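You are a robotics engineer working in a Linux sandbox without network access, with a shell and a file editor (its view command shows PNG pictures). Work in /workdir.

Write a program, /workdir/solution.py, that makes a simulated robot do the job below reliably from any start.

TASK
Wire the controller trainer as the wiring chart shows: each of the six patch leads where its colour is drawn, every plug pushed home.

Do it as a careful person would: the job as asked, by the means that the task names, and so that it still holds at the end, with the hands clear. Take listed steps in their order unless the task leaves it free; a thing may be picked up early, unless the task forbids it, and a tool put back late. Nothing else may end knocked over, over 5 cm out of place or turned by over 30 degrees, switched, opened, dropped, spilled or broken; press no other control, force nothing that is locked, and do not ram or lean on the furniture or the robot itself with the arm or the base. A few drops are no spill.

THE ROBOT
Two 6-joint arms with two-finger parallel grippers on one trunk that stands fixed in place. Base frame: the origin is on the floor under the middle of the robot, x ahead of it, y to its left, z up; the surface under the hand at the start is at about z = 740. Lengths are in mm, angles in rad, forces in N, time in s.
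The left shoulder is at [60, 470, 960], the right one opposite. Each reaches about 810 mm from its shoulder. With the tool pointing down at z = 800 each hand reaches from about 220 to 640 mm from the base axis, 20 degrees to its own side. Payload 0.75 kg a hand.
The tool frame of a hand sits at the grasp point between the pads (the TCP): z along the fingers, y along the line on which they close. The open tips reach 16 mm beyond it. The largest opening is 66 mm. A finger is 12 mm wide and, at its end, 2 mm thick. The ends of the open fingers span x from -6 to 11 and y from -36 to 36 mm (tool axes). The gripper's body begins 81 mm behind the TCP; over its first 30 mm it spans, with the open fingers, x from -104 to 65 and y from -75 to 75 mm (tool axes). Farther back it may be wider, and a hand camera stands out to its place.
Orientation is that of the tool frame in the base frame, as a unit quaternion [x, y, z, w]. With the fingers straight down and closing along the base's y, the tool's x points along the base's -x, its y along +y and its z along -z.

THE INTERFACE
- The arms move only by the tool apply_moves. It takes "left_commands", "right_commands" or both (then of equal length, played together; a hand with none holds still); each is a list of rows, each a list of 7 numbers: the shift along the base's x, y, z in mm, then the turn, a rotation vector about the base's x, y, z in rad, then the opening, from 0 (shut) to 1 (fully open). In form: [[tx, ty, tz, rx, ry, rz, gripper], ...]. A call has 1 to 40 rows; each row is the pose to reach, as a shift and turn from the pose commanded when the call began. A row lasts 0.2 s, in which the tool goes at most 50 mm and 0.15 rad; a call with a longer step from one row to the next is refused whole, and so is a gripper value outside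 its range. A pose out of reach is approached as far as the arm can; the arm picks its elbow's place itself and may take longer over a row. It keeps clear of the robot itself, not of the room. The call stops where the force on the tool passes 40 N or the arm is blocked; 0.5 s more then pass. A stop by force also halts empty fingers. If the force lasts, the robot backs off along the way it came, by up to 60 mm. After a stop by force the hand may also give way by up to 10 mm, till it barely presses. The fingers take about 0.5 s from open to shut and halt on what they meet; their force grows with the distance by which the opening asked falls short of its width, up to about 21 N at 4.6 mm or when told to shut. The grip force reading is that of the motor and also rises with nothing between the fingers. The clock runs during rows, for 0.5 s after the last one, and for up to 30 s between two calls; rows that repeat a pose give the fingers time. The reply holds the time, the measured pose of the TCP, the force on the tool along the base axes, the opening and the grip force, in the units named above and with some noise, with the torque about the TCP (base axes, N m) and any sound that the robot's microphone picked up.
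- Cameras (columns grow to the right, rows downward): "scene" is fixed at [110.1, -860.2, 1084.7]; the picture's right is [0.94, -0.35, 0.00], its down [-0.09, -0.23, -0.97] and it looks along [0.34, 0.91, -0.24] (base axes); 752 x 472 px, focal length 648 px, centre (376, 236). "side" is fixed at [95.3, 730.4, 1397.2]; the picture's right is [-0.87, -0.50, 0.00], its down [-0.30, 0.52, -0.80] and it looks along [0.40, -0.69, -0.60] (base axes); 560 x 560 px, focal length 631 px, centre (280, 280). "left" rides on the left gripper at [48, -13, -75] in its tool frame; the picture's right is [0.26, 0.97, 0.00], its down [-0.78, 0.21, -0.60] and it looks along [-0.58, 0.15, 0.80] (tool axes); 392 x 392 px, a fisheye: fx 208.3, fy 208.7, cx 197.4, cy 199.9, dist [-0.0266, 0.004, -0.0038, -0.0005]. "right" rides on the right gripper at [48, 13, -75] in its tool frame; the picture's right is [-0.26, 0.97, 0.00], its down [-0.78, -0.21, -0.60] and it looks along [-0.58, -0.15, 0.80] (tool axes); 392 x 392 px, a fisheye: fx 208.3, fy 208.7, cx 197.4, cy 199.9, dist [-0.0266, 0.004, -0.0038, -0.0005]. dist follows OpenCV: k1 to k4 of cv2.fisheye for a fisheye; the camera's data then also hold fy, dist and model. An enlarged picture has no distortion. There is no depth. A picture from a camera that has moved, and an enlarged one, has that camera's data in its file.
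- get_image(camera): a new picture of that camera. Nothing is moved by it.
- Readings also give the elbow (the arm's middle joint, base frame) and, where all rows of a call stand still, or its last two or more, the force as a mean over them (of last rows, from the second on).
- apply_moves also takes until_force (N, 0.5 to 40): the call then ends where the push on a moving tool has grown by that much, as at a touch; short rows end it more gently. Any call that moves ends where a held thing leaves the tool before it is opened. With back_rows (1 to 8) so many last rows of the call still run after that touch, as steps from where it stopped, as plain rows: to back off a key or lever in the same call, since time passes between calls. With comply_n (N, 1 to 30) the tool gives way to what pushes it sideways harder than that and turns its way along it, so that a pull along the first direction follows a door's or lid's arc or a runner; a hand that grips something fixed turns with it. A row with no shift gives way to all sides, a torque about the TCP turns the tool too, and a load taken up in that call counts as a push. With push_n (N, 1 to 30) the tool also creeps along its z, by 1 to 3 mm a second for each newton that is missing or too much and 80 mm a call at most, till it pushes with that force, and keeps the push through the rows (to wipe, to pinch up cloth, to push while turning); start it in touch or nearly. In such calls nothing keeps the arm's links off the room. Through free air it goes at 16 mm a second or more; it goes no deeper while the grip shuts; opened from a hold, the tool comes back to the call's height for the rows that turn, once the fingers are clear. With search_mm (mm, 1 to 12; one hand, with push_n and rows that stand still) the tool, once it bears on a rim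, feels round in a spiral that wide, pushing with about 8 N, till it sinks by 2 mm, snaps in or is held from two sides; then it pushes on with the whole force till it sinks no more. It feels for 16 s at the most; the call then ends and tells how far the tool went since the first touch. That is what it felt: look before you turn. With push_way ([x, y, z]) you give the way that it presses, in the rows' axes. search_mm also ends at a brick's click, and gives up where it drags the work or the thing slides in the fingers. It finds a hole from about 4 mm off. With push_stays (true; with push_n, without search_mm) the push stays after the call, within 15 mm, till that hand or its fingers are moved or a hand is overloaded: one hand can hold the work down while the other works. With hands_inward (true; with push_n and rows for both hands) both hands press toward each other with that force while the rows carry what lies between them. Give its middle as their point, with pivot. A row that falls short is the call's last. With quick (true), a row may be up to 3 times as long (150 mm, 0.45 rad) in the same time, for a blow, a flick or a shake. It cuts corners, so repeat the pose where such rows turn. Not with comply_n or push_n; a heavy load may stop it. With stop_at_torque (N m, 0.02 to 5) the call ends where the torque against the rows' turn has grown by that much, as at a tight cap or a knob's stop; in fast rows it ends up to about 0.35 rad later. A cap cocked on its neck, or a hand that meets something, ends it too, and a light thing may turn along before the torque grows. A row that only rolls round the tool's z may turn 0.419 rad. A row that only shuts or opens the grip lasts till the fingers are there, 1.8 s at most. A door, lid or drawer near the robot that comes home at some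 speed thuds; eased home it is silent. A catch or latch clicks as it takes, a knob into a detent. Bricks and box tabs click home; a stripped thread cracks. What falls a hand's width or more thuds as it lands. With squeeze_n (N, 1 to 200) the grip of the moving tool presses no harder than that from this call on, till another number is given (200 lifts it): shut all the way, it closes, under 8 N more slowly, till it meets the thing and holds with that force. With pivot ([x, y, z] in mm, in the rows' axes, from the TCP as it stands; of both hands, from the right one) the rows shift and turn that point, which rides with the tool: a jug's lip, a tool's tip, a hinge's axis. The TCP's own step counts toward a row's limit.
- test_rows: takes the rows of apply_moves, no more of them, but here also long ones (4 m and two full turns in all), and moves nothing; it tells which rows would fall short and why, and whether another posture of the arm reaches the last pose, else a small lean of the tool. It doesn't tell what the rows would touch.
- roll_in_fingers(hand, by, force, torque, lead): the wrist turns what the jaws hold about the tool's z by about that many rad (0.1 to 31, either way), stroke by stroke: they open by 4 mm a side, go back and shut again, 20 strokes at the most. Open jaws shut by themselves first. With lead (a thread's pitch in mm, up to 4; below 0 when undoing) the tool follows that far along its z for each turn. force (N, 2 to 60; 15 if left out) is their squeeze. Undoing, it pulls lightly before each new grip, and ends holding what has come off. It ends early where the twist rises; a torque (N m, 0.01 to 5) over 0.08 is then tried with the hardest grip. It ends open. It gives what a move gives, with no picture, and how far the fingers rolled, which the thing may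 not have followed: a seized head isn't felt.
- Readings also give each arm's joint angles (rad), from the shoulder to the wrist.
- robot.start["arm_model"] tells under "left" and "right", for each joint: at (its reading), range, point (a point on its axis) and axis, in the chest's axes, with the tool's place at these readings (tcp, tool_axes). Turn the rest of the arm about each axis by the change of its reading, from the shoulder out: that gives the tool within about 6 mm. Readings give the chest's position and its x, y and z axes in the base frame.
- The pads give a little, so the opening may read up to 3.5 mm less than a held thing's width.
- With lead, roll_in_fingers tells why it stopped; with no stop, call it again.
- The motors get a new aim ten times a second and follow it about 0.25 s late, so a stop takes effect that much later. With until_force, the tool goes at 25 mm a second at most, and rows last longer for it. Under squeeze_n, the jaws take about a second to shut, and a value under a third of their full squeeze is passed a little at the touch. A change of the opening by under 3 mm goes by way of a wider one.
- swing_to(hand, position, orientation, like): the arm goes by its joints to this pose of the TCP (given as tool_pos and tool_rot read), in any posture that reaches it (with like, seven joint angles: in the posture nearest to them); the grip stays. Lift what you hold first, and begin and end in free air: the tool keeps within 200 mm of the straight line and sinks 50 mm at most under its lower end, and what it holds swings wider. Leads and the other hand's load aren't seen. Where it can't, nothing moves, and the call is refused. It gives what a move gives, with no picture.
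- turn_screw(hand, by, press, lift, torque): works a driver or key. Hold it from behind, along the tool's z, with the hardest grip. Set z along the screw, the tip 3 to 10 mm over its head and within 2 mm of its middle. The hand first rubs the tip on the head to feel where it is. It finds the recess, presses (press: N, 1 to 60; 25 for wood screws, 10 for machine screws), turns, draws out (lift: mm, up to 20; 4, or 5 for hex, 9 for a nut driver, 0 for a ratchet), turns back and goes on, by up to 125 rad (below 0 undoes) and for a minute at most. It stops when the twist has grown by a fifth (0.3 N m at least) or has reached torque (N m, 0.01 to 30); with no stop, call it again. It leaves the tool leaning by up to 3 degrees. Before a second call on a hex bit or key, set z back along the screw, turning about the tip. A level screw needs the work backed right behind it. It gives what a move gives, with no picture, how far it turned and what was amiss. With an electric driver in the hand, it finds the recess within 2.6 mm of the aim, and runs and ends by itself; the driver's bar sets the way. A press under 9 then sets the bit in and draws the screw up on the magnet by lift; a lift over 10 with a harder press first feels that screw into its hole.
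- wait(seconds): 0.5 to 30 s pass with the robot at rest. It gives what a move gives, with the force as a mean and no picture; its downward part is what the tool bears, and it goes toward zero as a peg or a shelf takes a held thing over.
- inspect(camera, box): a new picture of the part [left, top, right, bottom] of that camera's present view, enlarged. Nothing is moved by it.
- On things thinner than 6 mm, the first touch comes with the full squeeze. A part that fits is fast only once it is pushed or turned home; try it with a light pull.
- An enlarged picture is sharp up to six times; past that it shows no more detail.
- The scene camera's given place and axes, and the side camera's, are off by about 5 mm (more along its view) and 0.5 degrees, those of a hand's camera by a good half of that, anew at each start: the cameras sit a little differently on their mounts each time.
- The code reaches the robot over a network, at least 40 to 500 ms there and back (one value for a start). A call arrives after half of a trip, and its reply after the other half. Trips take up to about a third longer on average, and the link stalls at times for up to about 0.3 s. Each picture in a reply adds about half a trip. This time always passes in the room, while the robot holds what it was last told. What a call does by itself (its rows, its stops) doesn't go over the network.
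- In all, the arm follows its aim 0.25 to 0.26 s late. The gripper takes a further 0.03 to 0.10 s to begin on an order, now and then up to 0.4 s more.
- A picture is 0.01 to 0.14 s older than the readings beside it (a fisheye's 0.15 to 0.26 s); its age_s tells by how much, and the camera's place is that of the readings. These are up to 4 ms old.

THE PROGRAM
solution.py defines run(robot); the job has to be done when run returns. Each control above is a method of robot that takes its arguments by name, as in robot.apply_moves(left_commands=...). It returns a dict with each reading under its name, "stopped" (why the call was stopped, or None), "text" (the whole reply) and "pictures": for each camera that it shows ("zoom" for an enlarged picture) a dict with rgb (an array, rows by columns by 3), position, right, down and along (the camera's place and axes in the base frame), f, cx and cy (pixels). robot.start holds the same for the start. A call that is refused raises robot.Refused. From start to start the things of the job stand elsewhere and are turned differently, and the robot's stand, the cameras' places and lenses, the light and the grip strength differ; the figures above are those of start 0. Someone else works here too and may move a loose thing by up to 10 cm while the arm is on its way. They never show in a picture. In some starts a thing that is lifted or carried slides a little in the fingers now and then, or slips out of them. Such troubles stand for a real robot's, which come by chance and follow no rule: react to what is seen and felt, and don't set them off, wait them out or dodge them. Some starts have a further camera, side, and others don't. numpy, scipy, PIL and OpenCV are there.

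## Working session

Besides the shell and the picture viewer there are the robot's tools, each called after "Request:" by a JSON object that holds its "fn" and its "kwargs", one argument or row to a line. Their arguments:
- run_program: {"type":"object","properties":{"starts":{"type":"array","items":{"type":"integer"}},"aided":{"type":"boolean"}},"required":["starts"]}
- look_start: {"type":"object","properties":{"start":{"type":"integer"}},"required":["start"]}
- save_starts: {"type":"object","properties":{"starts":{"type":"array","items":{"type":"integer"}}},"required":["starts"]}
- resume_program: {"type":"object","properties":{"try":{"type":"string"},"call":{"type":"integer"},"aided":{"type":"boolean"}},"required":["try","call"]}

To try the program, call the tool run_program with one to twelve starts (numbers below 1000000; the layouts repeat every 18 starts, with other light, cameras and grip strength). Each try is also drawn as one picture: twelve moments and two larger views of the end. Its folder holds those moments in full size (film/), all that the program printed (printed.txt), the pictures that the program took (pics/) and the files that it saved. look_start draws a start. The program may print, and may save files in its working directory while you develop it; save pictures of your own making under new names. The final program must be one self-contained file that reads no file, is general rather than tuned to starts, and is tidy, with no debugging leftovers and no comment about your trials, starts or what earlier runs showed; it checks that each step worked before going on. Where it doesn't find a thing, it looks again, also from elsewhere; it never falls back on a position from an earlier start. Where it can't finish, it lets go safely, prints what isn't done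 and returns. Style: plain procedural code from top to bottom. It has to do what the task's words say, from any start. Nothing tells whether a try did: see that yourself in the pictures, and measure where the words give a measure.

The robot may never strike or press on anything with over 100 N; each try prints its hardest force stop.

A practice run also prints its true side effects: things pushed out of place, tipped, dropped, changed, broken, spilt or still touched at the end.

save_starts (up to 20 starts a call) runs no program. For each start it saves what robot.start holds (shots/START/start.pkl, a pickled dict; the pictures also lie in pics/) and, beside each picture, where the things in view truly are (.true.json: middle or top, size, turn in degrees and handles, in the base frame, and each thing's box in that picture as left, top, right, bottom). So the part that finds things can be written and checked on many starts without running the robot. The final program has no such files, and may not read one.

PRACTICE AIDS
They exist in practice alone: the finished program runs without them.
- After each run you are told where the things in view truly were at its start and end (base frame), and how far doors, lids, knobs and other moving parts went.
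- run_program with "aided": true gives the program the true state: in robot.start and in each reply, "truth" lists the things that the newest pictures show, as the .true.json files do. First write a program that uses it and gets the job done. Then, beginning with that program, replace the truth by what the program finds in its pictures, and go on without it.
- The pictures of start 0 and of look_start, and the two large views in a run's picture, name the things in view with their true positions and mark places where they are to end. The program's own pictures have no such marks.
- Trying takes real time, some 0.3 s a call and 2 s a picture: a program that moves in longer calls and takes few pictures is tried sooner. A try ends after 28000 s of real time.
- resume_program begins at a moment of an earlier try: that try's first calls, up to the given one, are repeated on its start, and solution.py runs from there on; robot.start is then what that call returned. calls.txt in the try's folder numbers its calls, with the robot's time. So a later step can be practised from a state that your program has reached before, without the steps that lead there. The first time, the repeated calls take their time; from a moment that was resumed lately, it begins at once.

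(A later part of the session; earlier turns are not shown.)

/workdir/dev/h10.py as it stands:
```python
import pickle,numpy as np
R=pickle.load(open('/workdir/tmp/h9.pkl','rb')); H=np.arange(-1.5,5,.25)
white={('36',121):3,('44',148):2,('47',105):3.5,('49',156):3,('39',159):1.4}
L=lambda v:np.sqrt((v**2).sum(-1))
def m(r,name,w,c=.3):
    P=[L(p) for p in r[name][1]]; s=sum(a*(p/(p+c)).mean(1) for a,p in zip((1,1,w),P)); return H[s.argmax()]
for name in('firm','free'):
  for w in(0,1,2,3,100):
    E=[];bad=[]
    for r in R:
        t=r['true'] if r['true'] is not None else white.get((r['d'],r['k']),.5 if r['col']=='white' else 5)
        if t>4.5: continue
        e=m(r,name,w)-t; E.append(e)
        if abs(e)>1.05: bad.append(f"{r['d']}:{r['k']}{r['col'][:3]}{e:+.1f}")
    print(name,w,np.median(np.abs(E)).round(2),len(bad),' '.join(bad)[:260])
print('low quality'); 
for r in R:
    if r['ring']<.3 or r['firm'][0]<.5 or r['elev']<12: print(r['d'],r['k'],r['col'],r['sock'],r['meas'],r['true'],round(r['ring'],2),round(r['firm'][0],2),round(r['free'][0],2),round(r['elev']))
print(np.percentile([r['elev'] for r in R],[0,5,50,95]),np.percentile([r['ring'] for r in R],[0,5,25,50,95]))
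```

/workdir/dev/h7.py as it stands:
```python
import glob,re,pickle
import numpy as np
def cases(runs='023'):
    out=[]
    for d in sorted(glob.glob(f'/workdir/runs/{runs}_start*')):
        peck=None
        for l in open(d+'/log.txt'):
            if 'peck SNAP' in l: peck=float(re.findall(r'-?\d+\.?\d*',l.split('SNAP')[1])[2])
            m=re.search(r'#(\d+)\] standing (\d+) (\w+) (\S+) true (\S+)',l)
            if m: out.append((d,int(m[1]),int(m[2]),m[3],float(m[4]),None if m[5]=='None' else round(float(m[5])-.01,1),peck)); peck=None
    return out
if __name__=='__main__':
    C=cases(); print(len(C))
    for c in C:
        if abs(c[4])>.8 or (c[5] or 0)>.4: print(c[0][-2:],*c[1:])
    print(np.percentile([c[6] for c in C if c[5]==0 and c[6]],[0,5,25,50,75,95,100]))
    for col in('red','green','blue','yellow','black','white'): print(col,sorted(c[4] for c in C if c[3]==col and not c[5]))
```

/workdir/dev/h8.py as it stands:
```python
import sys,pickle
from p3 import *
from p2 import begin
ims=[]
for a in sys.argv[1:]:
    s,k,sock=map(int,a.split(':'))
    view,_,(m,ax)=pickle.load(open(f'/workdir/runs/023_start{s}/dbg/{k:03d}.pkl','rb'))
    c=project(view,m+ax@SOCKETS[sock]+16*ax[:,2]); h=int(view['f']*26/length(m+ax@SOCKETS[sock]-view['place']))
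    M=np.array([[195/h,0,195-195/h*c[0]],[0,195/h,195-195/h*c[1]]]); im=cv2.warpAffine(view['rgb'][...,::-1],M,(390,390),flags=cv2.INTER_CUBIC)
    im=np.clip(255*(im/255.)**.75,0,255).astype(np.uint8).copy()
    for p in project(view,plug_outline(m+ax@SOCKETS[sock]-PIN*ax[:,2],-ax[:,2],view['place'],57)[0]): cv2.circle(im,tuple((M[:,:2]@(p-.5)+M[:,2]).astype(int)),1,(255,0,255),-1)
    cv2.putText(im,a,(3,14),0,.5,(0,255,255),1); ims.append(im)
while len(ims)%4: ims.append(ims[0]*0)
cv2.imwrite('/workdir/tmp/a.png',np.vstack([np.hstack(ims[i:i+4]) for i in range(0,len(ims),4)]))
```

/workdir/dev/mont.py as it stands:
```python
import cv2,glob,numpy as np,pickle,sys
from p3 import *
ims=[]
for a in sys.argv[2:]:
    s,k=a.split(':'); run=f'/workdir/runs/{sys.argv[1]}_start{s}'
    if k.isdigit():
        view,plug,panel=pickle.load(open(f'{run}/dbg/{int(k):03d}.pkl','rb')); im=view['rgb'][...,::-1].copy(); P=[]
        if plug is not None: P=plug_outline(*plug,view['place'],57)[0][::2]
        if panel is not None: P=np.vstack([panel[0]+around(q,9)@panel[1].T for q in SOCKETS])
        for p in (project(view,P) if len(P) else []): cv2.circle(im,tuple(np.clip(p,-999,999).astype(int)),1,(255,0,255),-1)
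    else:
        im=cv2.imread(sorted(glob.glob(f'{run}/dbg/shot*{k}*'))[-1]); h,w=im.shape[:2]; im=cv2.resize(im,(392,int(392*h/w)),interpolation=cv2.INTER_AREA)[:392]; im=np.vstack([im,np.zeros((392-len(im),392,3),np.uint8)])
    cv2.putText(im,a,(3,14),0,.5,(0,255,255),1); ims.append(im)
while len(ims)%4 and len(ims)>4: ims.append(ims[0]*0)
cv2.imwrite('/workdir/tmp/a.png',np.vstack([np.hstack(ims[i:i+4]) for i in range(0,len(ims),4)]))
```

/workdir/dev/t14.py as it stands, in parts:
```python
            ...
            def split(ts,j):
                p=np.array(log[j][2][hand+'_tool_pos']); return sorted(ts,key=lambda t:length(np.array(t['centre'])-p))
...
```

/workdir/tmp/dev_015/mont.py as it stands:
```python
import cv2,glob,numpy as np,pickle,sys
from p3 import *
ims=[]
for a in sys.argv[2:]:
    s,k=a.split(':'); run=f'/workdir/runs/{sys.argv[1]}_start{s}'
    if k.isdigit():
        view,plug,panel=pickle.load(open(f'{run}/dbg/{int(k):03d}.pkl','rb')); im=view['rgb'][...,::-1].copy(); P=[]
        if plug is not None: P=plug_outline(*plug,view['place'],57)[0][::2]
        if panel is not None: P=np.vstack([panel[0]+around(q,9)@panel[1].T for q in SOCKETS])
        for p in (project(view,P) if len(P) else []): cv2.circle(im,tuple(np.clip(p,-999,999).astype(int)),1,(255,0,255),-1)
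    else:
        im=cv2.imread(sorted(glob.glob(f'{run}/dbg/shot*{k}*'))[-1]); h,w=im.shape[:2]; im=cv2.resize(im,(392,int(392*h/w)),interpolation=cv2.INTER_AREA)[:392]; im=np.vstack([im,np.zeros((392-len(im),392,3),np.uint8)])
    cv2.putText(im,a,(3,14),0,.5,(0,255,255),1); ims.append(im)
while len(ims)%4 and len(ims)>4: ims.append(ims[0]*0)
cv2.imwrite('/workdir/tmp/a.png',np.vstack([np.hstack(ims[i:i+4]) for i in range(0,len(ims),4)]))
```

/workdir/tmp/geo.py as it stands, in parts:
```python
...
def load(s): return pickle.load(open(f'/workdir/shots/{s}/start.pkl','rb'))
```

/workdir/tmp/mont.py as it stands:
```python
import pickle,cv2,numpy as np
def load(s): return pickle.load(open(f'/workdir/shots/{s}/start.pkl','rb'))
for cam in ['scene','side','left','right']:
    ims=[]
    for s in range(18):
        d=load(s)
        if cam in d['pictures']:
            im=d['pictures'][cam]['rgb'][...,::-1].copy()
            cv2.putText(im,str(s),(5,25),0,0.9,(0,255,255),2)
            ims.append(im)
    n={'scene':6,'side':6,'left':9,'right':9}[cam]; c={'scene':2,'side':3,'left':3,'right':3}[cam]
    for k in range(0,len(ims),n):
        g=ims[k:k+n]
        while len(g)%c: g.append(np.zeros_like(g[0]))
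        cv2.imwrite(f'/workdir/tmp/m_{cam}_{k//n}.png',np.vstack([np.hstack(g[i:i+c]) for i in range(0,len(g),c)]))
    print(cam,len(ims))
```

```bash
cd /workdir/dev; grep -h -E '#(164)\] stand' ../runs/023_start44/log.txt;  grep -h -E '#(195)\] stand' ../runs/023_start49/log.txt; python - <<'E'
from h7 import cases
print(' '.join(f"{c[0][-2:]}:{c[1]}:{c[2]}" for c in cases() if (c[0][-2:],c[1]) in {('44',164),('49',195),('41',28),('50',205),('41',110),('42',116),('51',218),('39',300)}))
E
python h8.py 44:164:11 49:195:11 41:28:8 50:205:5 41:110:11 42:116:11 51:218:5 39:300:5
```

```text
[744 1354s #164] standing 11 white -0.5 true None
[787 1366s #195] standing 11 white 0.75 true None
39:300:5 41:28:8 41:110:4 42:116:11 44:164:11 49:195:11 50:205:5 51:218:5
```

View /workdir/tmp/a.png

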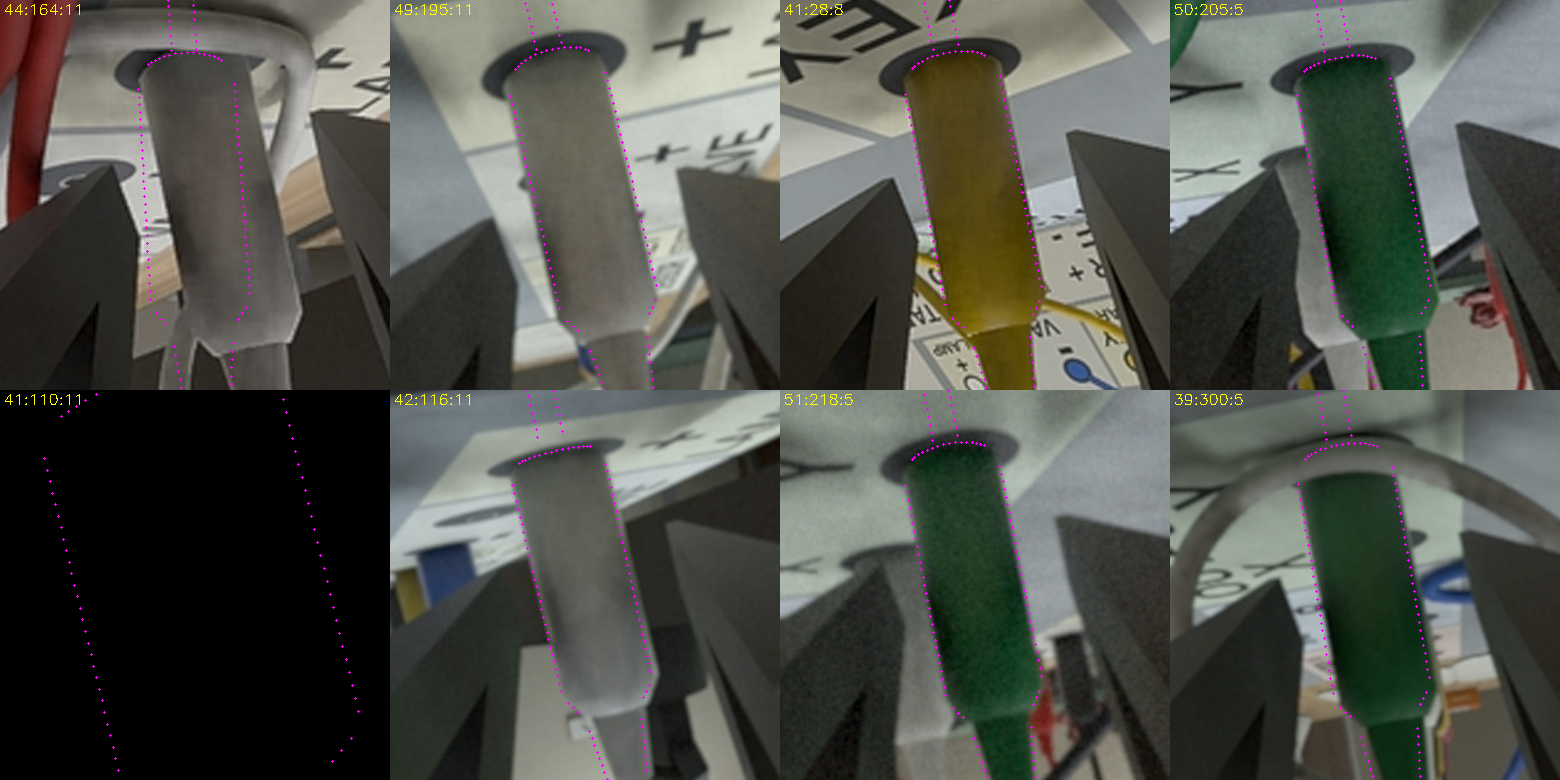

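```bash
cd /workdir/dev; cat >> h10.py <<'E'
print('----')
def m2(r,names,w,c,lo):
    s=0
    for name in names:
        P=[L(p) for p in r[name][1]]; s=s+sum(a*(p/(p+c)).mean(1) for a,p in zip((1,1,w),P))
    return H[np.where(H>=lo,s,-1).argmax()]
for names in(['firm'],['free'],['firm','free']):
  for w in(.4,.7,1,1.5):
    for c in(.15,.3):
      bad=[]
      for r in R:
        t=r['true'] if r['true'] is not None else white.get((r['d'],r['k']),.5 if r['col']=='white' else 5)
        if t>4.5 or r['firm'][0]<.5: continue
        v=m2(r,names,w,c,-.5)
        if (t<1.2 and v>1.4) or (t>1.9 and v<1.8): bad.append(f"{r['d']}:{r['k']}{r['col'][:3]} {v}/{t}")
      print(names,w,c,len(bad),'; '.join(bad)[:200])
E
python h10.py | sed -n '/----/,$p'
```

```text
----
['firm'] 0.4 0.15 5 36:155red 2.75/0.0; 43:100whi 1.5/0.5; 44:148whi 1.5/2; 44:206red 1.75/0.0; 47:148whi 1.5/0.5
['firm'] 0.4 0.3 6 36:155red 2.75/0.0; 41:154red 1.5/1.0; 43:100whi 1.5/0.5; 44:148whi 1.5/2; 44:206red 1.75/0.0; 47:148whi 1.5/0.5
['firm'] 0.7 0.15 4 36:155red 2.5/0.0; 43:100whi 1.5/0.5; 44:148whi 1.5/2; 44:206red 1.75/0.0
['firm'] 0.7 0.3 4 36:155red 2.75/0.0; 43:100whi 1.5/0.5; 44:148whi 1.5/2; 44:206red 1.75/0.0
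['firm'] 1 0.15 4 36:155red 2.5/0.0; 43:100whi 1.5/0.5; 44:148whi 1.5/2; 44:206red 1.75/0.0
['firm'] 1 0.3 4 36:155red 2.5/0.0; 43:100whi 1.5/0.5; 44:148whi 1.5/2; 44:206red 1.75/0.0
['firm'] 1.5 0.15 3 36:155red 2.5/0.0; 44:148whi 1.25/2; 44:206red 1.75/0.0
['firm'] 1.5 0.3 4 36:155red 2.5/0.0; 43:100whi 1.5/0.5; 44:148whi 1.5/2; 44:206red 1.75/0.0
['free'] 0.4 0.15 1 44:148whi 1.5/2
['free'] 0.4 0.3 1 44:148whi 1.5/2
['free'] 0.7 0.15 1 44:148whi 1.5/2
['free'] 0.7 0.3 1 44:148whi 1.5/2
['free'] 1 0.15 1 44:148whi 1.5/2
['free'] 1 0.3 1 44:148whi 1.5/2
['free'] 1.5 0.15 1 44:148whi 1.25/2
['free'] 1.5 0.3 1 44:148whi 1.5/2
['firm', 'free'] 0.4 0.15 2 36:155red 1.75/0.0; 44:148whi 1.5/2
['firm', 'free'] 0.4 0.3 2 36:155red 1.75/0.0; 44:148whi 1.5/2
['firm', 'free'] 0.7 0.15 2 36:155red 1.75/0.0; 44:148whi 1.5/2
['firm', 'free'] 0.7 0.3 2 36:155red 1.75/0.0; 44:148whi 1.5/2
['firm', 'free'] 1 0.15 2 36:155red 1.5/0.0; 44:148whi 1.5/2
['firm', 'free'] 1 0.3 2 36:155red 1.5/0.0; 44:148whi 1.5/2
['firm', 'free'] 1.5 0.15 1 44:148whi 1.25/2
['firm', 'free'] 1.5 0.3 1 44:148whi 1.5/2
```

```bash
cd /workdir/dev; grep -hE 'bearing|standing|unplugged' ../runs/023_start36/log.txt | sed -n '/\[7[4-9][0-9] /,/\[95/p' | cut -c1-110;  grep -hE 'bearing|standing' ../runs/023_start50/log.txt | tail -8 | cut -c1-110; python mont.py 023 36:173 36:186 36:199 36:212 36:scene_red5 36:225 50:218 50:scene_end
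```

```text
[752 1479s] bearing left 6 0.2 -101.0 [0. 0. 0.]
[773 1510s #173] standing 6 red 3.5 true 2.71
[781 1521s] unplugged pop 11.2 NOTE (np.float64(-12.0), [0.2, -0.2, 0.5]) NOTE (np.float64(-13.555555555555555
[784 1524s] bearing left 6 0.5 -101.0 [ 3.4 17.7  0. ]
[814 1562s #186] standing 6 red 3.25 true 3.01
[823 1574s] unplugged pop 11.2 NOTE (np.float64(-12.0), [0.3, -0.2, 0.1]) NOTE (np.float64(-13.555555555555555
[826 1577s] bearing left 6 0.8 -101.0 [16.8 -6.3  0. ]
[854 1612s #199] standing 6 red 3.75 true 3.01
[862 1623s] unplugged pop 11.2 NOTE (np.float64(-12.0), [0.1, -0.2, 0.0]) NOTE (np.float64(-13.555555555555555
[865 1626s] bearing left 6 1.1 -101.0 [-18.    0.3   0. ]
[896 1664s #212] standing 6 red 3.5 true 2.3099999999999996
[903 1674s] unplugged pop 11.2 NOTE (np.float64(-12.0), [0.2, 0.1, 1.3]) NOTE (np.float64(-13.555555555555555)
[906 1677s] bearing left 6 1.3 -101.0 [ -3.4 -17.7   0. ]
[933 1710s #225] standing 6 red -0.75 true 0.01
[948 1739s #229] standing 0 red 4.25 true 10.709999999999999
[951 1744s] unplugged  11.2 NOTE (np.float64(-12.0), [5.4, -3.9, 14.5]) NOTE (0, [0.9, 0.6, 8.2])
[946 1846s] bearing right 5 0.2 110.0 [0. 0. 0.]
[966 1878s #205] standing 5 green 1.25 true 0.01
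[1006 1958s] bearing right 10 1.4 0.0 [0. 0. 0.]
[1025 1989s #218] standing 10 green 3.0 true 2.3099999999999996
[1035 2001s] bearing right 10 1.9 -9.0 [-17.8   2.9   0. ]
[1064 2038s #231] standing 10 green 2.0 true 2.3099999999999996
[1076 2053s] bearing right 10 2.5 -9.0 [  0.2 -18.    0. ]
[1127 2121s #246] standing 10 green 0.0 true 2.01
```

View /workdir/tmp/a.png

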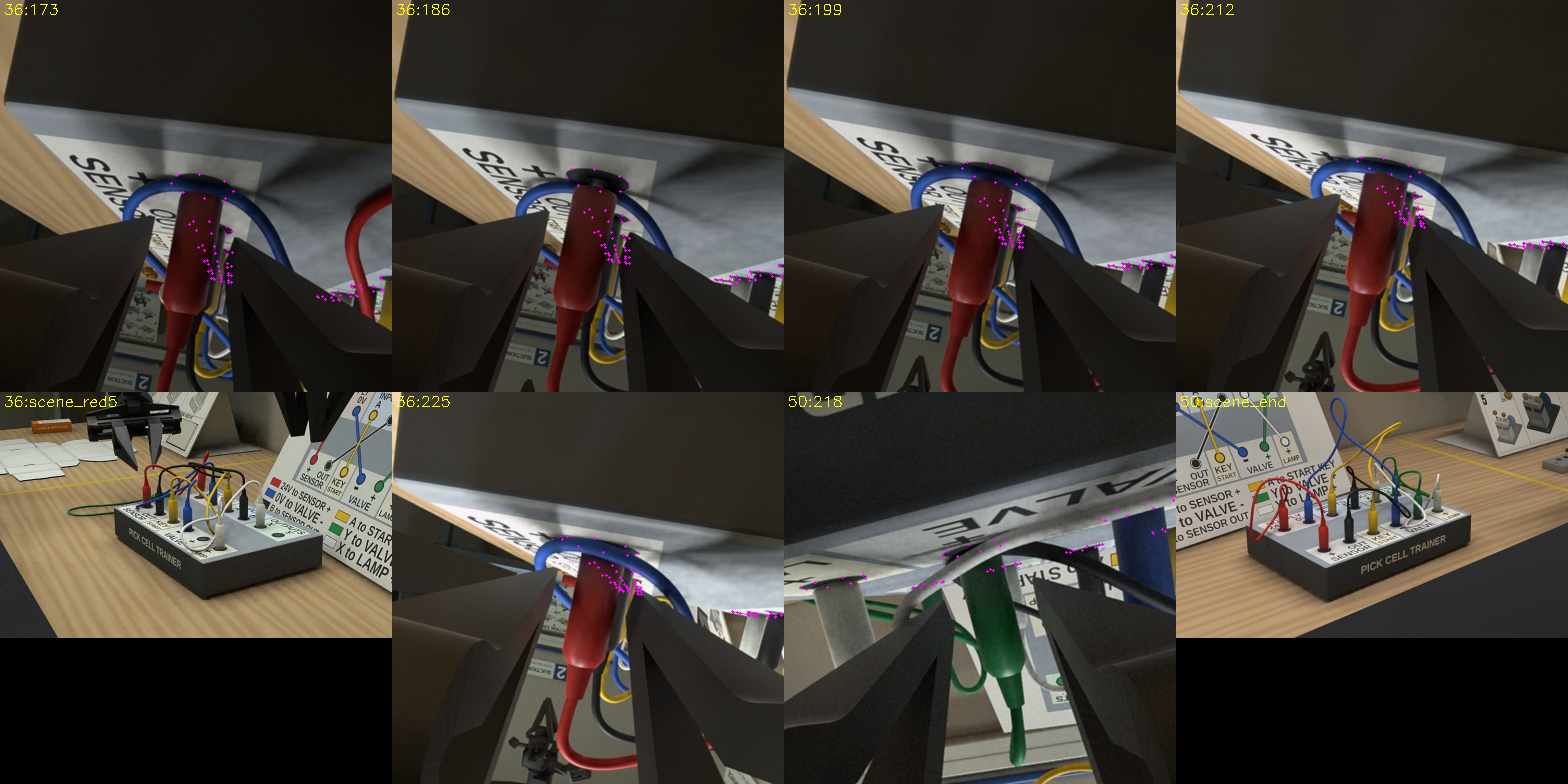

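```bash
cd /workdir/dev; sed -n '/\[19[0-9] /,/===== black 0/p' ../runs/023_start37/log.txt | sed 's/  */ /g; s/np.float64//g; s/\[ /[/g' | grep -v ' aim [34]' | cut -c1-150 | head -90
```

```text
[191 519s #35] socket 1.0 3.0 [-3.6 -0.5 0.6] [-0.3 -0.3 -0.2]
[192 519s #36] held 0.79 0.9 [28.9 0.2 28.9] 56.6 -0.7 24
[194 524s #37] socket 1.0 3.3 [-3.4 0.3 -0.3] [-0.1 -0.6 -0.1]
[195 524s #38] held 0.7 0.82 [28.9 0.2 28.9] 56.6 -0.4 24
[197 528s #39] socket 1.0 3.4 [-3.8 0.1 -0.3] [-0.1 -0.5 -0.1]
[197 528s] aim 8 [-0.7 1.4 6.1]
[206 545s] peck SNAP [-1.5 -0.4 -13.4] 11.1 drift [0. 0. 0.] stray [0. 0. 0.] NOTE [0.6, -0.6, -2.4] NOTE (7, [-0.4, -1.3, -4.7]) NOTE (0, [-0.4, -1.2
[208 547s #40] standing 3 black 1.5 true 1.01
[217 564s] unplugged pop 11.1 NOTE ((-12.0), [0.1, 0.4, 0.3]) NOTE ((-13.555555555555555), [0.6, 1.2, 1.5]) NOTE ((-15.11111111111111), [0.8, 1.4, 2.2
[219 567s #41] held 0.69 0.8 [29.9 0.6 27.9] 58.1 -0.0 24
[220 567s #42] tipping [0.89, 0.42, 0.52, 0.58, 0.75, 0.75, 0.64, 0.62, 0.63, 0.68]
[220 567s] bearing right 3 0.8 83.0 [-2.3 -17.8 0. ]
[223 574s #43] socket 1.0 3.3 [-3.4 0.3 0.3] [-0.1 -0.3 -0.2]
[224 574s #44] held 0.76 0.83 [29.9 0.4 27.9] 58.2 -0.7 24
[226 578s #45] socket 1.0 3.8 [-3.4 -0.3 -0.4] [-0.3 -0.4 -0.2]
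[227 578s #46] held 0.92 0.79 [29.9 0.6 27.9] 58.2 -0.1 24
[229 582s #47] sweep [-18.1 -0.3 7.4] [-1.5, -1.7, -0.1]
[231 586s #48] sweep [-18.2 -0.2 1.2] [-1.6, 0.0, -0.4]
[233 589s #49] sweep [-0.8 0.3 0.2] [-1.2, -1.4, 0.2]
[235 592s #50] sweep [12.8 -0.5 1.2] [-1.0, -1.5, 0.0]
[237 596s #51] sweep [6.9 0.9 -0. ] [2.3, 1.3, -1.6]
[239 599s #52] socket 0.91 3.1 [-3.4 0. -0.1] [-0.1 -0.4 -0. ]
[245 609s #53] socket 0.94 3.5 [-3.4 -0.1 -0.1] [-0.1 -0.7 -0.1] NOTE [1.4, -2.2, 5.6] NOTE (7, [-1.1, -1.6, -6.1]) NOTE (0, [-0.6, -1.2, -5.1])
[246 609s #54] held 0.98 0.98 [29.9 0.4 27.8] 58.2 -0.3 24
[246 609s] contact 1.2 [2.2 0.9 0. ]
[246 609s] peck miss [0.2 -1.7 0.4] 10.9 drift [-0.2 -0.1 1.2] stray [0. -1. 0.]
[249 615s #55] socket 0.91 3.4 [-3.2 0.3 0.3] [-0. -0.3 -0.2]
[253 622s #56] socket 0.94 3.4 [-3.7 -0.3 -0.3] [-0.2 -0.6 -0.1] NOTE [0.6, -1.1, 2.2] NOTE (8, [-1.2, -1.2, -3.6]) NOTE (0, [-0.9, -0.8, -2.8])
[254 622s #57] held 0.94 0.94 [29.9 0.3 27.8] 58.3 -0.5 24
[254 622s] contact 1.2 [-0.2 0.3 -0. ]
[254 622s] peck miss [0.4 -0.8 -0. ] 10.9 drift [-0.2 -0.1 1.2] stray [0.1 -0.6 -0.2]
[257 628s #58] socket 0.88 3.2 [-3.6 0.1 -0.3] [-0.1 -0.5 -0. ]
[261 634s #59] socket 0.91 3.2 [-3.3 0. -0.6] [-0. -0.5 -0.1] NOTE [0.7, -0.9, 3.6] NOTE (10, [-1.2, -1.8, -4.5]) NOTE (0, [-0.3, -0.6, -3.2])
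[262 634s #60] held 0.93 0.93 [29.9 0.3 27.8] 58.3 -0.4 24
[262 634s] contact 3.2 [0.4 2. 0. ]
[262 634s] peck miss [0. -0.4 0.7] 10.9 drift [-0.6 -0.4 3.1] stray [0. -0.6 -0. ]
[265 640s #61] socket 0.94 3.2 [-3.5 -0.2 -0.1] [-0.2 -0.5 -0.1]
[270 649s #62] socket 0.88 3.4 [-3.3 -0.1 -0.3] [-0.1 -0.6 -0.1] NOTE [1.3, -1.3, 5.5] NOTE (10, [-1.2, -2.2, -7.0]) NOTE (0, [0.8, -0.5, -5.3])
[271 649s #63] held 0.96 0.94 [29.9 0.3 27.8] 58.3 -0.4 24
[271 649s] contact 4.0 [1.4 -0.7 0. ]
[271 649s] peck miss [0.5 -2.1 0.3] 10.9 drift [-0.7 -0.5 3.9] stray [-0.2 -1.5 0.3]
[274 654s #64] socket 0.94 3.3 [-3.6 -0.2 -0.3] [-0.2 -0.7 -0. ]
[278 661s #65] socket 0.91 3.2 [-3.5 -0.3 -0.6] [-0.2 -0.5 -0.1] NOTE [1.6, -1.4, 3.5] NOTE (10, [-1.9, -2.5, -5.2]) NOTE (0, [-0.9, -1.5, -3.9])
[279 661s #66] held 0.94 0.88 [29.9 0.3 27.7] 58.3 -0.4 24
[279 661s] contact 3.3 [-0.9 0.7 -0. ]
[279 661s] peck miss [-0.1 -0.6 -0.3] 10.9 drift [-0.6 -0.4 3.2] stray [-0. -0.9 0. ]
[282 668s #67] held 0.76 0.85 [30.6 0.4 26.5] 60.0 -0.4 24
[283 668s #68] tipping [0.96, 0.5, 0.57, 0.69, 0.81, 0.81, 0.66, 0.68, 0.72, 0.65]
[283 668s] bearing right 3 2.0 101.0 [3.4 -17.7 0. ]
[286 676s #69] socket 1.0 4.7 [-3.2 0.2 -0.2] [-0. -0.1 -0. ]
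[287 676s #70] held 0.76 0.74 [30.6 0.3 26.4] 60.1 -0.6 24
[289 680s #71] socket 1.0 3.6 [-3.1 -0.5 -0.3] [-0.2 -0.2 0. ]
[290 680s #72] held 0.8 0.78 [30.6 0.2 26.4] 60.1 -0.9 24
[292 685s #73] sweep [-18.5 1. 5.5] [-2.2, -1.9, 1.0]
[294 688s #74] sweep [-17.6 -1.4 2.1] [-0.2, -1.2, -0.2]
[296 692s #75] sweep [-0.5 -0.9 1.4] [1.8, 1.2, 0.3]
[298 695s #76] sweep [12.4 2. 0.3] [-2.5, -2.4, 0.6]
[300 698s #77] sweep [6.5 -0.2 0.9] [2.2, 2.1, -0.5]
[302 701s #78] socket 0.91 3.7 [-3.2 -0.3 -0.3] [-0.2 -0.2 -0.1]
[311 718s #79] socket 0.94 3.6 [-3.3 -0.3 -0.5] [-0. -0.1 -0. ] NOTE [0.4, -2.2, 6.1] NOTE (7, [-1.2, -1.9, -6.5]) NOTE (0, [0.8, 0.1, -3.2])
[312 718s #80] held 0.77 0.85 [30.6 0.5 26.4] 60.1 -0.1 24
[312 718s] contact 9.3 [2.4 9.8 -0. ]
[312 718s] peck miss [0.5 -3.4 3. ] 10.9 drift [-1.2 -0.8 6.8] stray [-0.1 -2. 0.3]
[315 724s #81] socket 0.88 3.6 [-3.2 -0.2 -0.3] [-0.1 -0.2 -0.1]
[321 735s #82] socket 0.94 3.8 [-3.1 -0.7 -0.5] [-0.2 -0.3 -0.1] NOTE [0.8, -1.9, 4.7] NOTE (8, [-1.5, -2.4, -7.2]) NOTE (0, [-0.2, -1.2, -5.1])
[322 735s #83] held 0.88 0.95 [30.6 0.5 26.4] 60.1 -0.2 24
[322 735s] contact 5.7 [-0.4 -1.7 0. ]
[322 735s] peck miss [-0. -1.4 -0.4] 10.9 drift [-1. -0.7 5.6] stray [0.1 -1.4 -0.2]
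[325 741s #84] socket 0.91 3.8 [-3. -0.1 -0.4] [-0.1 -0.3 -0. ]
[330 750s #85] socket 0.91 3.8 [-3.2 -0.4 -0.6] [-0.2 -0.2 -0. ] NOTE [0.4, -0.4, 2.2] NOTE (10, [-0.5, -1.4, -4.2]) NOTE (0, [-0.2, -0.9, -3.7])
[331 750s #86] held 0.9 1.0 [30.6 0.6 26.3] 60.2 -0.0 24
[331 750s] contact 1.5 [-0.9 -4.3 0. ]
[331 750s] peck miss [-0.4 -0.3 -1.4] 10.9 drift [-0.3 -0.2 1.5] stray [0.2 -0.5 -0.4]
[334 756s #87] socket 0.97 3.9 [-3. -0.5 -0.4] [-0.2 -0.2 -0.1]
[338 762s #88] socket 0.94 3.9 [-3. -0.5 -0.3] [-0.2 -0.2 -0. ] NOTE [1.3, -0.9, 4.5] NOTE (10, [-0.8, -1.5, -5.1]) NOTE (0, [0.6, -0.2, -3.0])
[339 762s #89] held 0.85 0.89 [30.6 0.6 26.3] 60.2 0.1 24
[339 762s] contact 5.6 [0.9 3.7 -0. ]
[339 762s] peck miss [1. -1.6 1.3] 10.9 drift [-1. -0.7 5.5] stray [-0.2 -1.1 0.4]
[342 768s #90] socket 0.91 3.8 [-3.3 -0.7 -0.5] [-0.3 -0.2 -0. ]
[347 777s #91] socket 0.91 3.7 [-3.2 -0.5 -0.2] [-0.3 -0.1 0.1] NOTE [1.2, -2.5, 5.1] NOTE (10, [-1.8, -2.7, -7.0]) NOTE (0, [0.8, -0.6, -3.2])
[348 777s #92] held 0.85 0.9 [30.6 0.6 26.2] 60.2 0.0 24
[348 777s] contact 10.6 [1.5 6.7 -0. ]
[348 777s] peck miss [0.3 -3.2 1.6] 10.9 drift [-1.2 -0.8 6.8] stray [-0.2 -2.3 0.3]
[350 784s] move right [56. 180. 0. 0.] [367.2 -166.7 745.6] 0.0 []
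[352 796s] laid 10.9 [366. -167.6 749.1]
[357 804s] ===== black 0 2
```

```bash
cd /workdir/dev; python mont.py 023 37:39 37:40 37:49 37:52 37:53 37:62 37:79 37:91
```

```text
(no output)
```

View /workdir/tmp/a.png

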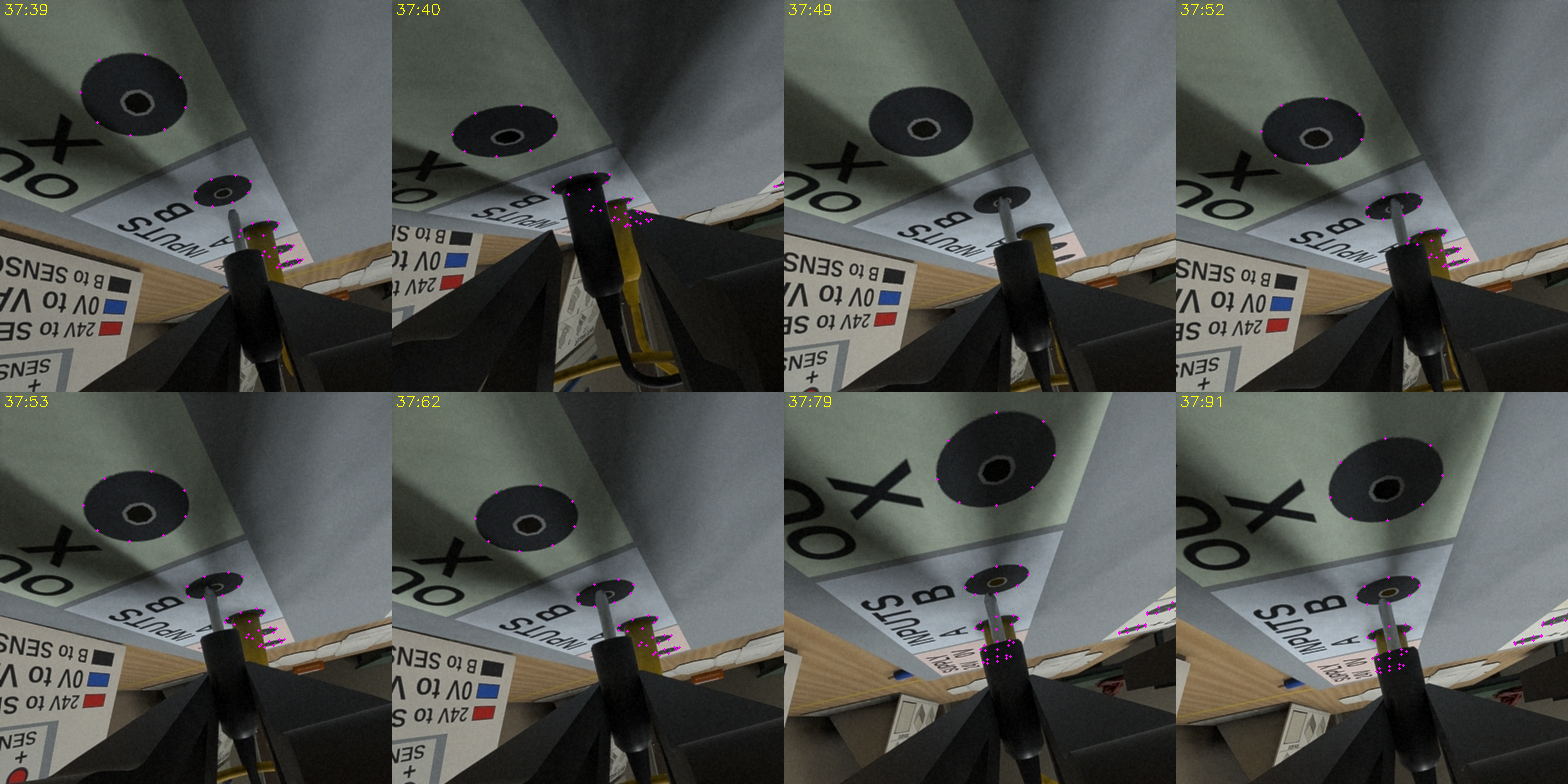

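```bash
cd /workdir/dev; python - <<'E'
import pickle,numpy as np
np.set_printoptions(precision=1,suppress=True,linewidth=220)
st,log=pickle.load(open('/workdir/runs/023_start37/calls.pkl','rb'))
for a,b in((195,203),(236,254)):
  for i in range(a,b):
    name,kw,r=log[i]
    if 'right_commands' in kw:
        c=np.array(kw['right_commands']); print(i+1,len(c),c[-2,:3],c[-1,:3],'pos',np.array(r['right_tool_pos']),'F',np.array(r['right_ft_force']),'q',np.round(r['right_joint angles'],3).tolist())
  print()
print(r['left_tool_pos'],r['left_elbow'],r['right_elbow'])
E
grep ' aim ' ../runs/023_start37/log.txt | sed -n '/\[23[0-9]/,/\[26/p' | head
```

```text
196 7 [  2.9  -0.6 -23.4] [  2.    0.2 -16.3] pos [445.4  -7.3 829.6] F [-0.4 -2.1 -0.3] q [0.677, 0.754, 0.0, 1.522, 1.454, 0.641, -1.97]
198 5 [ -2.4  -1.1 -12.5] [ 0.9  0.4 -2. ] pos [448.6  -7.1 828.8] F [-0.2  1.  -0.1] q [0.677, 0.757, 0.0, 1.522, 1.482, 0.628, -1.998]
199 5 [-0.6 -1.  -9. ] [-0.6  0.1 -1.8] pos [448.2  -6.9 826.4] F [-0.4  0.1  0.3] q [0.677, 0.763, 0.0, 1.52, 1.478, 0.632, -1.993]
200 5 [ 2.2  1.7 11.2] [-0.6  0.   0.6] pos [446.7  -6.3 827.3] F [-1.1 -0.9  0.3] q [0.677, 0.763, 0.0, 1.513, 1.457, 0.642, -1.976]
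201 6 [ -0.2  -0.3 -14.8] [-0.1  0.  -7.7] pos [447.2  -6.4 821.2] F [ 2.9  1.9 -0.1] q [0.677, 0.778, 0.0, 1.513, 1.487, 0.642, -2.012]
202 3 [ -6.6  -6.3 -25. ] [ -6.6  -6.3 -25. ] pos [446.8  -7.7 816.5] F [3.9 4.5 4.4] q [0.675, 0.784, 0.0, 1.517, 1.492, 0.637, -2.021]
203 3 [ 6.6  6.3 20.3] [ 6.6  6.3 20.3] pos [446.8  -7.6 816. ] F [-2.9 -2.3 -0.1] q [0.677, 0.784, 0.0, 1.518, 1.497, 0.637, -2.028]

238 6 [ 1.  -7.3 11.5] [-0. -7.  4.] pos [446.3  -8.5 823.6] F [1.6 1.3 0.5] q [0.672, 0.77, 0.0, 1.532, 1.525, 0.649, -2.047]
240 5 [ 2.4  4.7 15. ] [0.4 1.7 4.3] pos [446.4  -7.4 826.3] F [ 0.2  0.4 -1.6] q [0.674, 0.766, 0.0, 1.531, 1.527, 0.649, -2.049]
241 5 [0.  1.4 8.3] [0.1 0.4 1.1] pos [447.   -6.7 828.7] F [ 2.1  1.8 -1.1] q [0.674, 0.763, 0.0, 1.532, 1.532, 0.649, -2.059]
242 7 [ -0.6  -0.2 -15.7] [-0.1  0.  -8.8] pos [448.5  -5.6 829.4] F [0.2 0.6 0.2] q [0.674, 0.766, 0.0, 1.531, 1.56, 0.651, -2.091]
243 3 [ -6.4  -6.  -25.2] [ -6.4  -6.  -25.2] pos [447.4  -7.2 823.3] F [0.1 0.1 7.4] q [0.672, 0.773, 0.0, 1.536, 1.56, 0.648, -2.094]
244 3 [ 6.4  6.  19.1] [ 6.4  6.  19.1] pos [447.9  -6.8 824.3] F [-3.3 -3.3  0.7] q [0.672, 0.773, 0.0, 1.536, 1.573, 0.649, -2.108]
247 6 [ 0.4  0.  13.8] [ 0.1 -0.   6.9] pos [447.3  -7.  823.8] F [-0.2 -0.4 -0.4] q [0.674, 0.773, 0.0, 1.532, 1.553, 0.649, -2.086]
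248 5 [-2.8  0.6 11.6] [-1.7 -0.4  4.5] pos [446.4  -6.9 826.5] F [ 1.2  1.4 -1.7] q [0.674, 0.768, 0.0, 1.534, 1.545, 0.651, -2.061]
250 6 [ -0.5  -0.2 -12.7] [-0.1  0.  -5.7] pos [446.7  -6.6 826.9] F [-1.5  0.2  0.5] q [0.674, 0.766, 0.0, 1.532, 1.545, 0.651, -2.065]
251 3 [ -7.   -6.6 -27. ] [ -7.   -6.6 -27. ] pos [445.5  -7.8 823.3] F [0.4 1.  8.2] q [0.672, 0.77, 0.0, 1.538, 1.548, 0.653, -2.073]
252 3 [ 7.   6.6 23.4] [ 7.   6.6 23.4] pos [445.8  -7.4 824.1] F [-2.4 -1.8  0.3] q [0.674, 0.771, 0.0, 1.536, 1.55, 0.653, -2.077]

[239 599s] aim 4 [-2.5  0.7 -0.3]
[240 601s] aim 4 [-1.2  0.5  2.4]
[241 604s] aim 3.5 [-0.3 -0.3  4.9]
[249 615s] aim 4 [ 0.2 -0.7  1.8]
[257 628s] aim 4 [-0.5  0.5  1.6]
[265 640s] aim 4 [0.3 0.8 2.1]Traceback (most recent call last):
  File "<stdin>", line 10, in <module>
KeyError: 'left_tool_pos'
```

```bash
cd /workdir/dev; cat > t20.py <<'E'
import glob,re,sys,numpy as np
for d in sorted(glob.glob(f'/workdir/runs/{sys.argv[1]}_start*')):
    s=''; notes=''; out=[]
    for l in open(d+'/log.txt'):
        l=l.replace('np.float64','')
        if 'NOTE [' in l: notes=l
        if '] bearing' in l: s+=' '; sock=l.split('bearing')[1].split()[1]
        if '] peck' in l:
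            w=l.split('peck ')[1][0]; s+=w
            a=re.findall(r'NOTE \[([^\]]*)\]',notes)[-1]; P=re.findall(r'NOTE \((\d+), \[([^\]]*)\]',notes)
            g=[float(x) for x in a.split(',')]; p=[[float(x) for x in q[1].split(',')] for q in P]
            if w!='S' and len(p)>1: out.append(f"{sock}:{g[2]:.1f}/{p[0][2]:.1f}/{p[1][2]-p[0][2]:+.1f}")
    print(d[-2:],s); print('    ',' '.join(out)[:330])
E
python t20.py 023
```

```text
36  S S S S S S S S S S S S S S S mmS S
     0:1.2/-2.6/+0.1 0:1.3/-0.9/+0.1
37  S S S mmmmm mmmmm S mS mmmmS S mmmmS
     3:5.6/-6.1/+1.0 3:2.2/-3.6/+0.8 3:3.6/-4.5/+1.3 3:5.5/-7.0/+1.7 3:3.5/-5.2/+1.3 3:6.1/-6.5/+3.3 3:4.7/-7.2/+2.1 3:2.2/-4.2/+0.5 3:4.5/-5.1/+2.1 3:5.1/-7.0/+3.8 3:3.4/-5.3/+1.0 3:5.0/-5.9/+1.1 3:5.1/-6.2/+1.5 3:2.8/-3.7/+0.9 3:4.7/-5.3/+0.5 3:-1.4/-0.2/+0.2 3:4.9/-4.9/+0.3 3:2.4/-2.6/+1.2 3:3.1/-4.3/+0.3
39  S S mmmmj S S mmS mmS S mmmS S mmmmm mmmS mmmmm mmmS mmS mmS
     3:-0.9/-1.7/+0.5 3:1.2/-0.6/+0.5 3:5.5/-6.6/+1.7 3:3.9/-5.3/+5.4 3:-1.4/-2.9/+1.3 1:1.5/-0.8/+0.7 1:0.5/-1.8/+0.2 9:0.9/-0.3/+0.3 9:3.7/-4.2/+0.3 11:2.5/-3.7/+0.2 11:0.9/-0.5/+0.4 11:2.3/-3.4/+0.5 0:-1.2/-0.3/+0.0 0:4.9/-3.8/+1.6 0:-1.6/-0.3/+0.3 0:3.7/-4.5/+0.1 0:1.6/-0.5/+0.3 0:0.9/-0.4/+0.1 0:3.5/-5.6/+0.3 0:2.5/-0.5/+0.2 6:0
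41  S S S S S S S S mmS S mS mS
     0:-1.6/-0.6/+0.0 0:1.2/-0.2/+0.0 5:0.6/-2.4/+0.8 10:-0.3/-0.3/+0.3
42  S mS S S S S S S S mmS S S
     8:1.7/-3.6/+0.7 6:0.3/-0.3/-0.5 6:1.3/-0.3/+0.1
43  S S S mmS S S S mmmmm mmmmm mS S S S S S mmS
     7:-0.9/-1.4/+0.4 7:-0.0/-0.1/+0.1 4:3.5/-4.8/+0.1 4:0.9/-0.3/+0.3 4:3.1/-3.9/+0.1 4:3.0/-2.8/+0.0 4:0.8/-0.2/+0.2 4:4.5/-5.7/+0.7 4:6.7/-8.9/-0.3 4:2.3/-0.4/+0.2 4:3.5/-3.4/+1.2 4:4.7/-6.5/+0.5 4:4.5/-6.5/+1.4 10:-0.8/-0.6/+0.3 10:1.3/-1.6/+0.2
44  S S S mS S S S S mS S mmS mS S mS
     7:-1.9/-0.3/+0.0 11:0.5/-0.1/-0.1 6:0.6/-1.4/+0.3 6:2.1/-1.7/+0.5 6:3.3/-4.6/+1.9 10:1.3/-0.1/-0.1
47  S mmS S S S S S mmmmm mS S S mS S S
     8:2.1/-3.5/+0.1 8:1.6/-1.5/+0.2 4:0.1/-1.1/-0.2 4:4.7/-3.4/+0.1 4:4.9/-5.7/+1.2 4:2.0/-2.9/+0.7 4:4.3/-5.4/+1.8 4:2.0/-2.8/+1.2 6:1.4/-2.8/+0.8
49  mmmmm S mS S S mmmmS mmmS mS S mmmmS S S S S mmmmm mmS mmmmm S
     2:1.9/-2.7/+0.3 2:5.6/-6.1/+0.9 2:4.3/-6.8/+1.3 2:6.7/-7.1/+1.8 2:5.6/-7.1/+1.6 8:1.7/-2.6/+1.7 1:-0.8/-1.6/+0.1 1:1.2/-0.8/+0.2 1:3.8/-6.5/+0.3 1:2.3/-0.3/+0.2 9:4.0/-4.9/+2.5 9:5.7/-7.8/+3.5 9:1.4/-5.1/+1.1 9:-0.5/-0.4/+0.3 4:3.8/-4.1/+0.8 4:2.7/-3.8/+0.1 4:0.9/-0.8/+0.0 4:3.3/-3.4/+0.1 10:0.5/-0.3/+0.0 10:-0.4/-0.5/-0.3 10:1.
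50  S S S S S S S S mmmmm S S S S S jjS
     0:0.2/-0.5/+0.3 0:2.7/-3.1/+2.8 0:5.4/-8.2/+1.2 0:-1.1/-0.8/+0.3 0:0.4/-0.4/+0.5 10:-0.9/-2.4/+0.0 10:-2.8/-2.2/+0.1
51  S S S S  S S S S S S mmS S S S
     6:-1.4/-0.4/+0.1 6:2.9/-3.2/+0.1
52  S S S S S S                      
     
```

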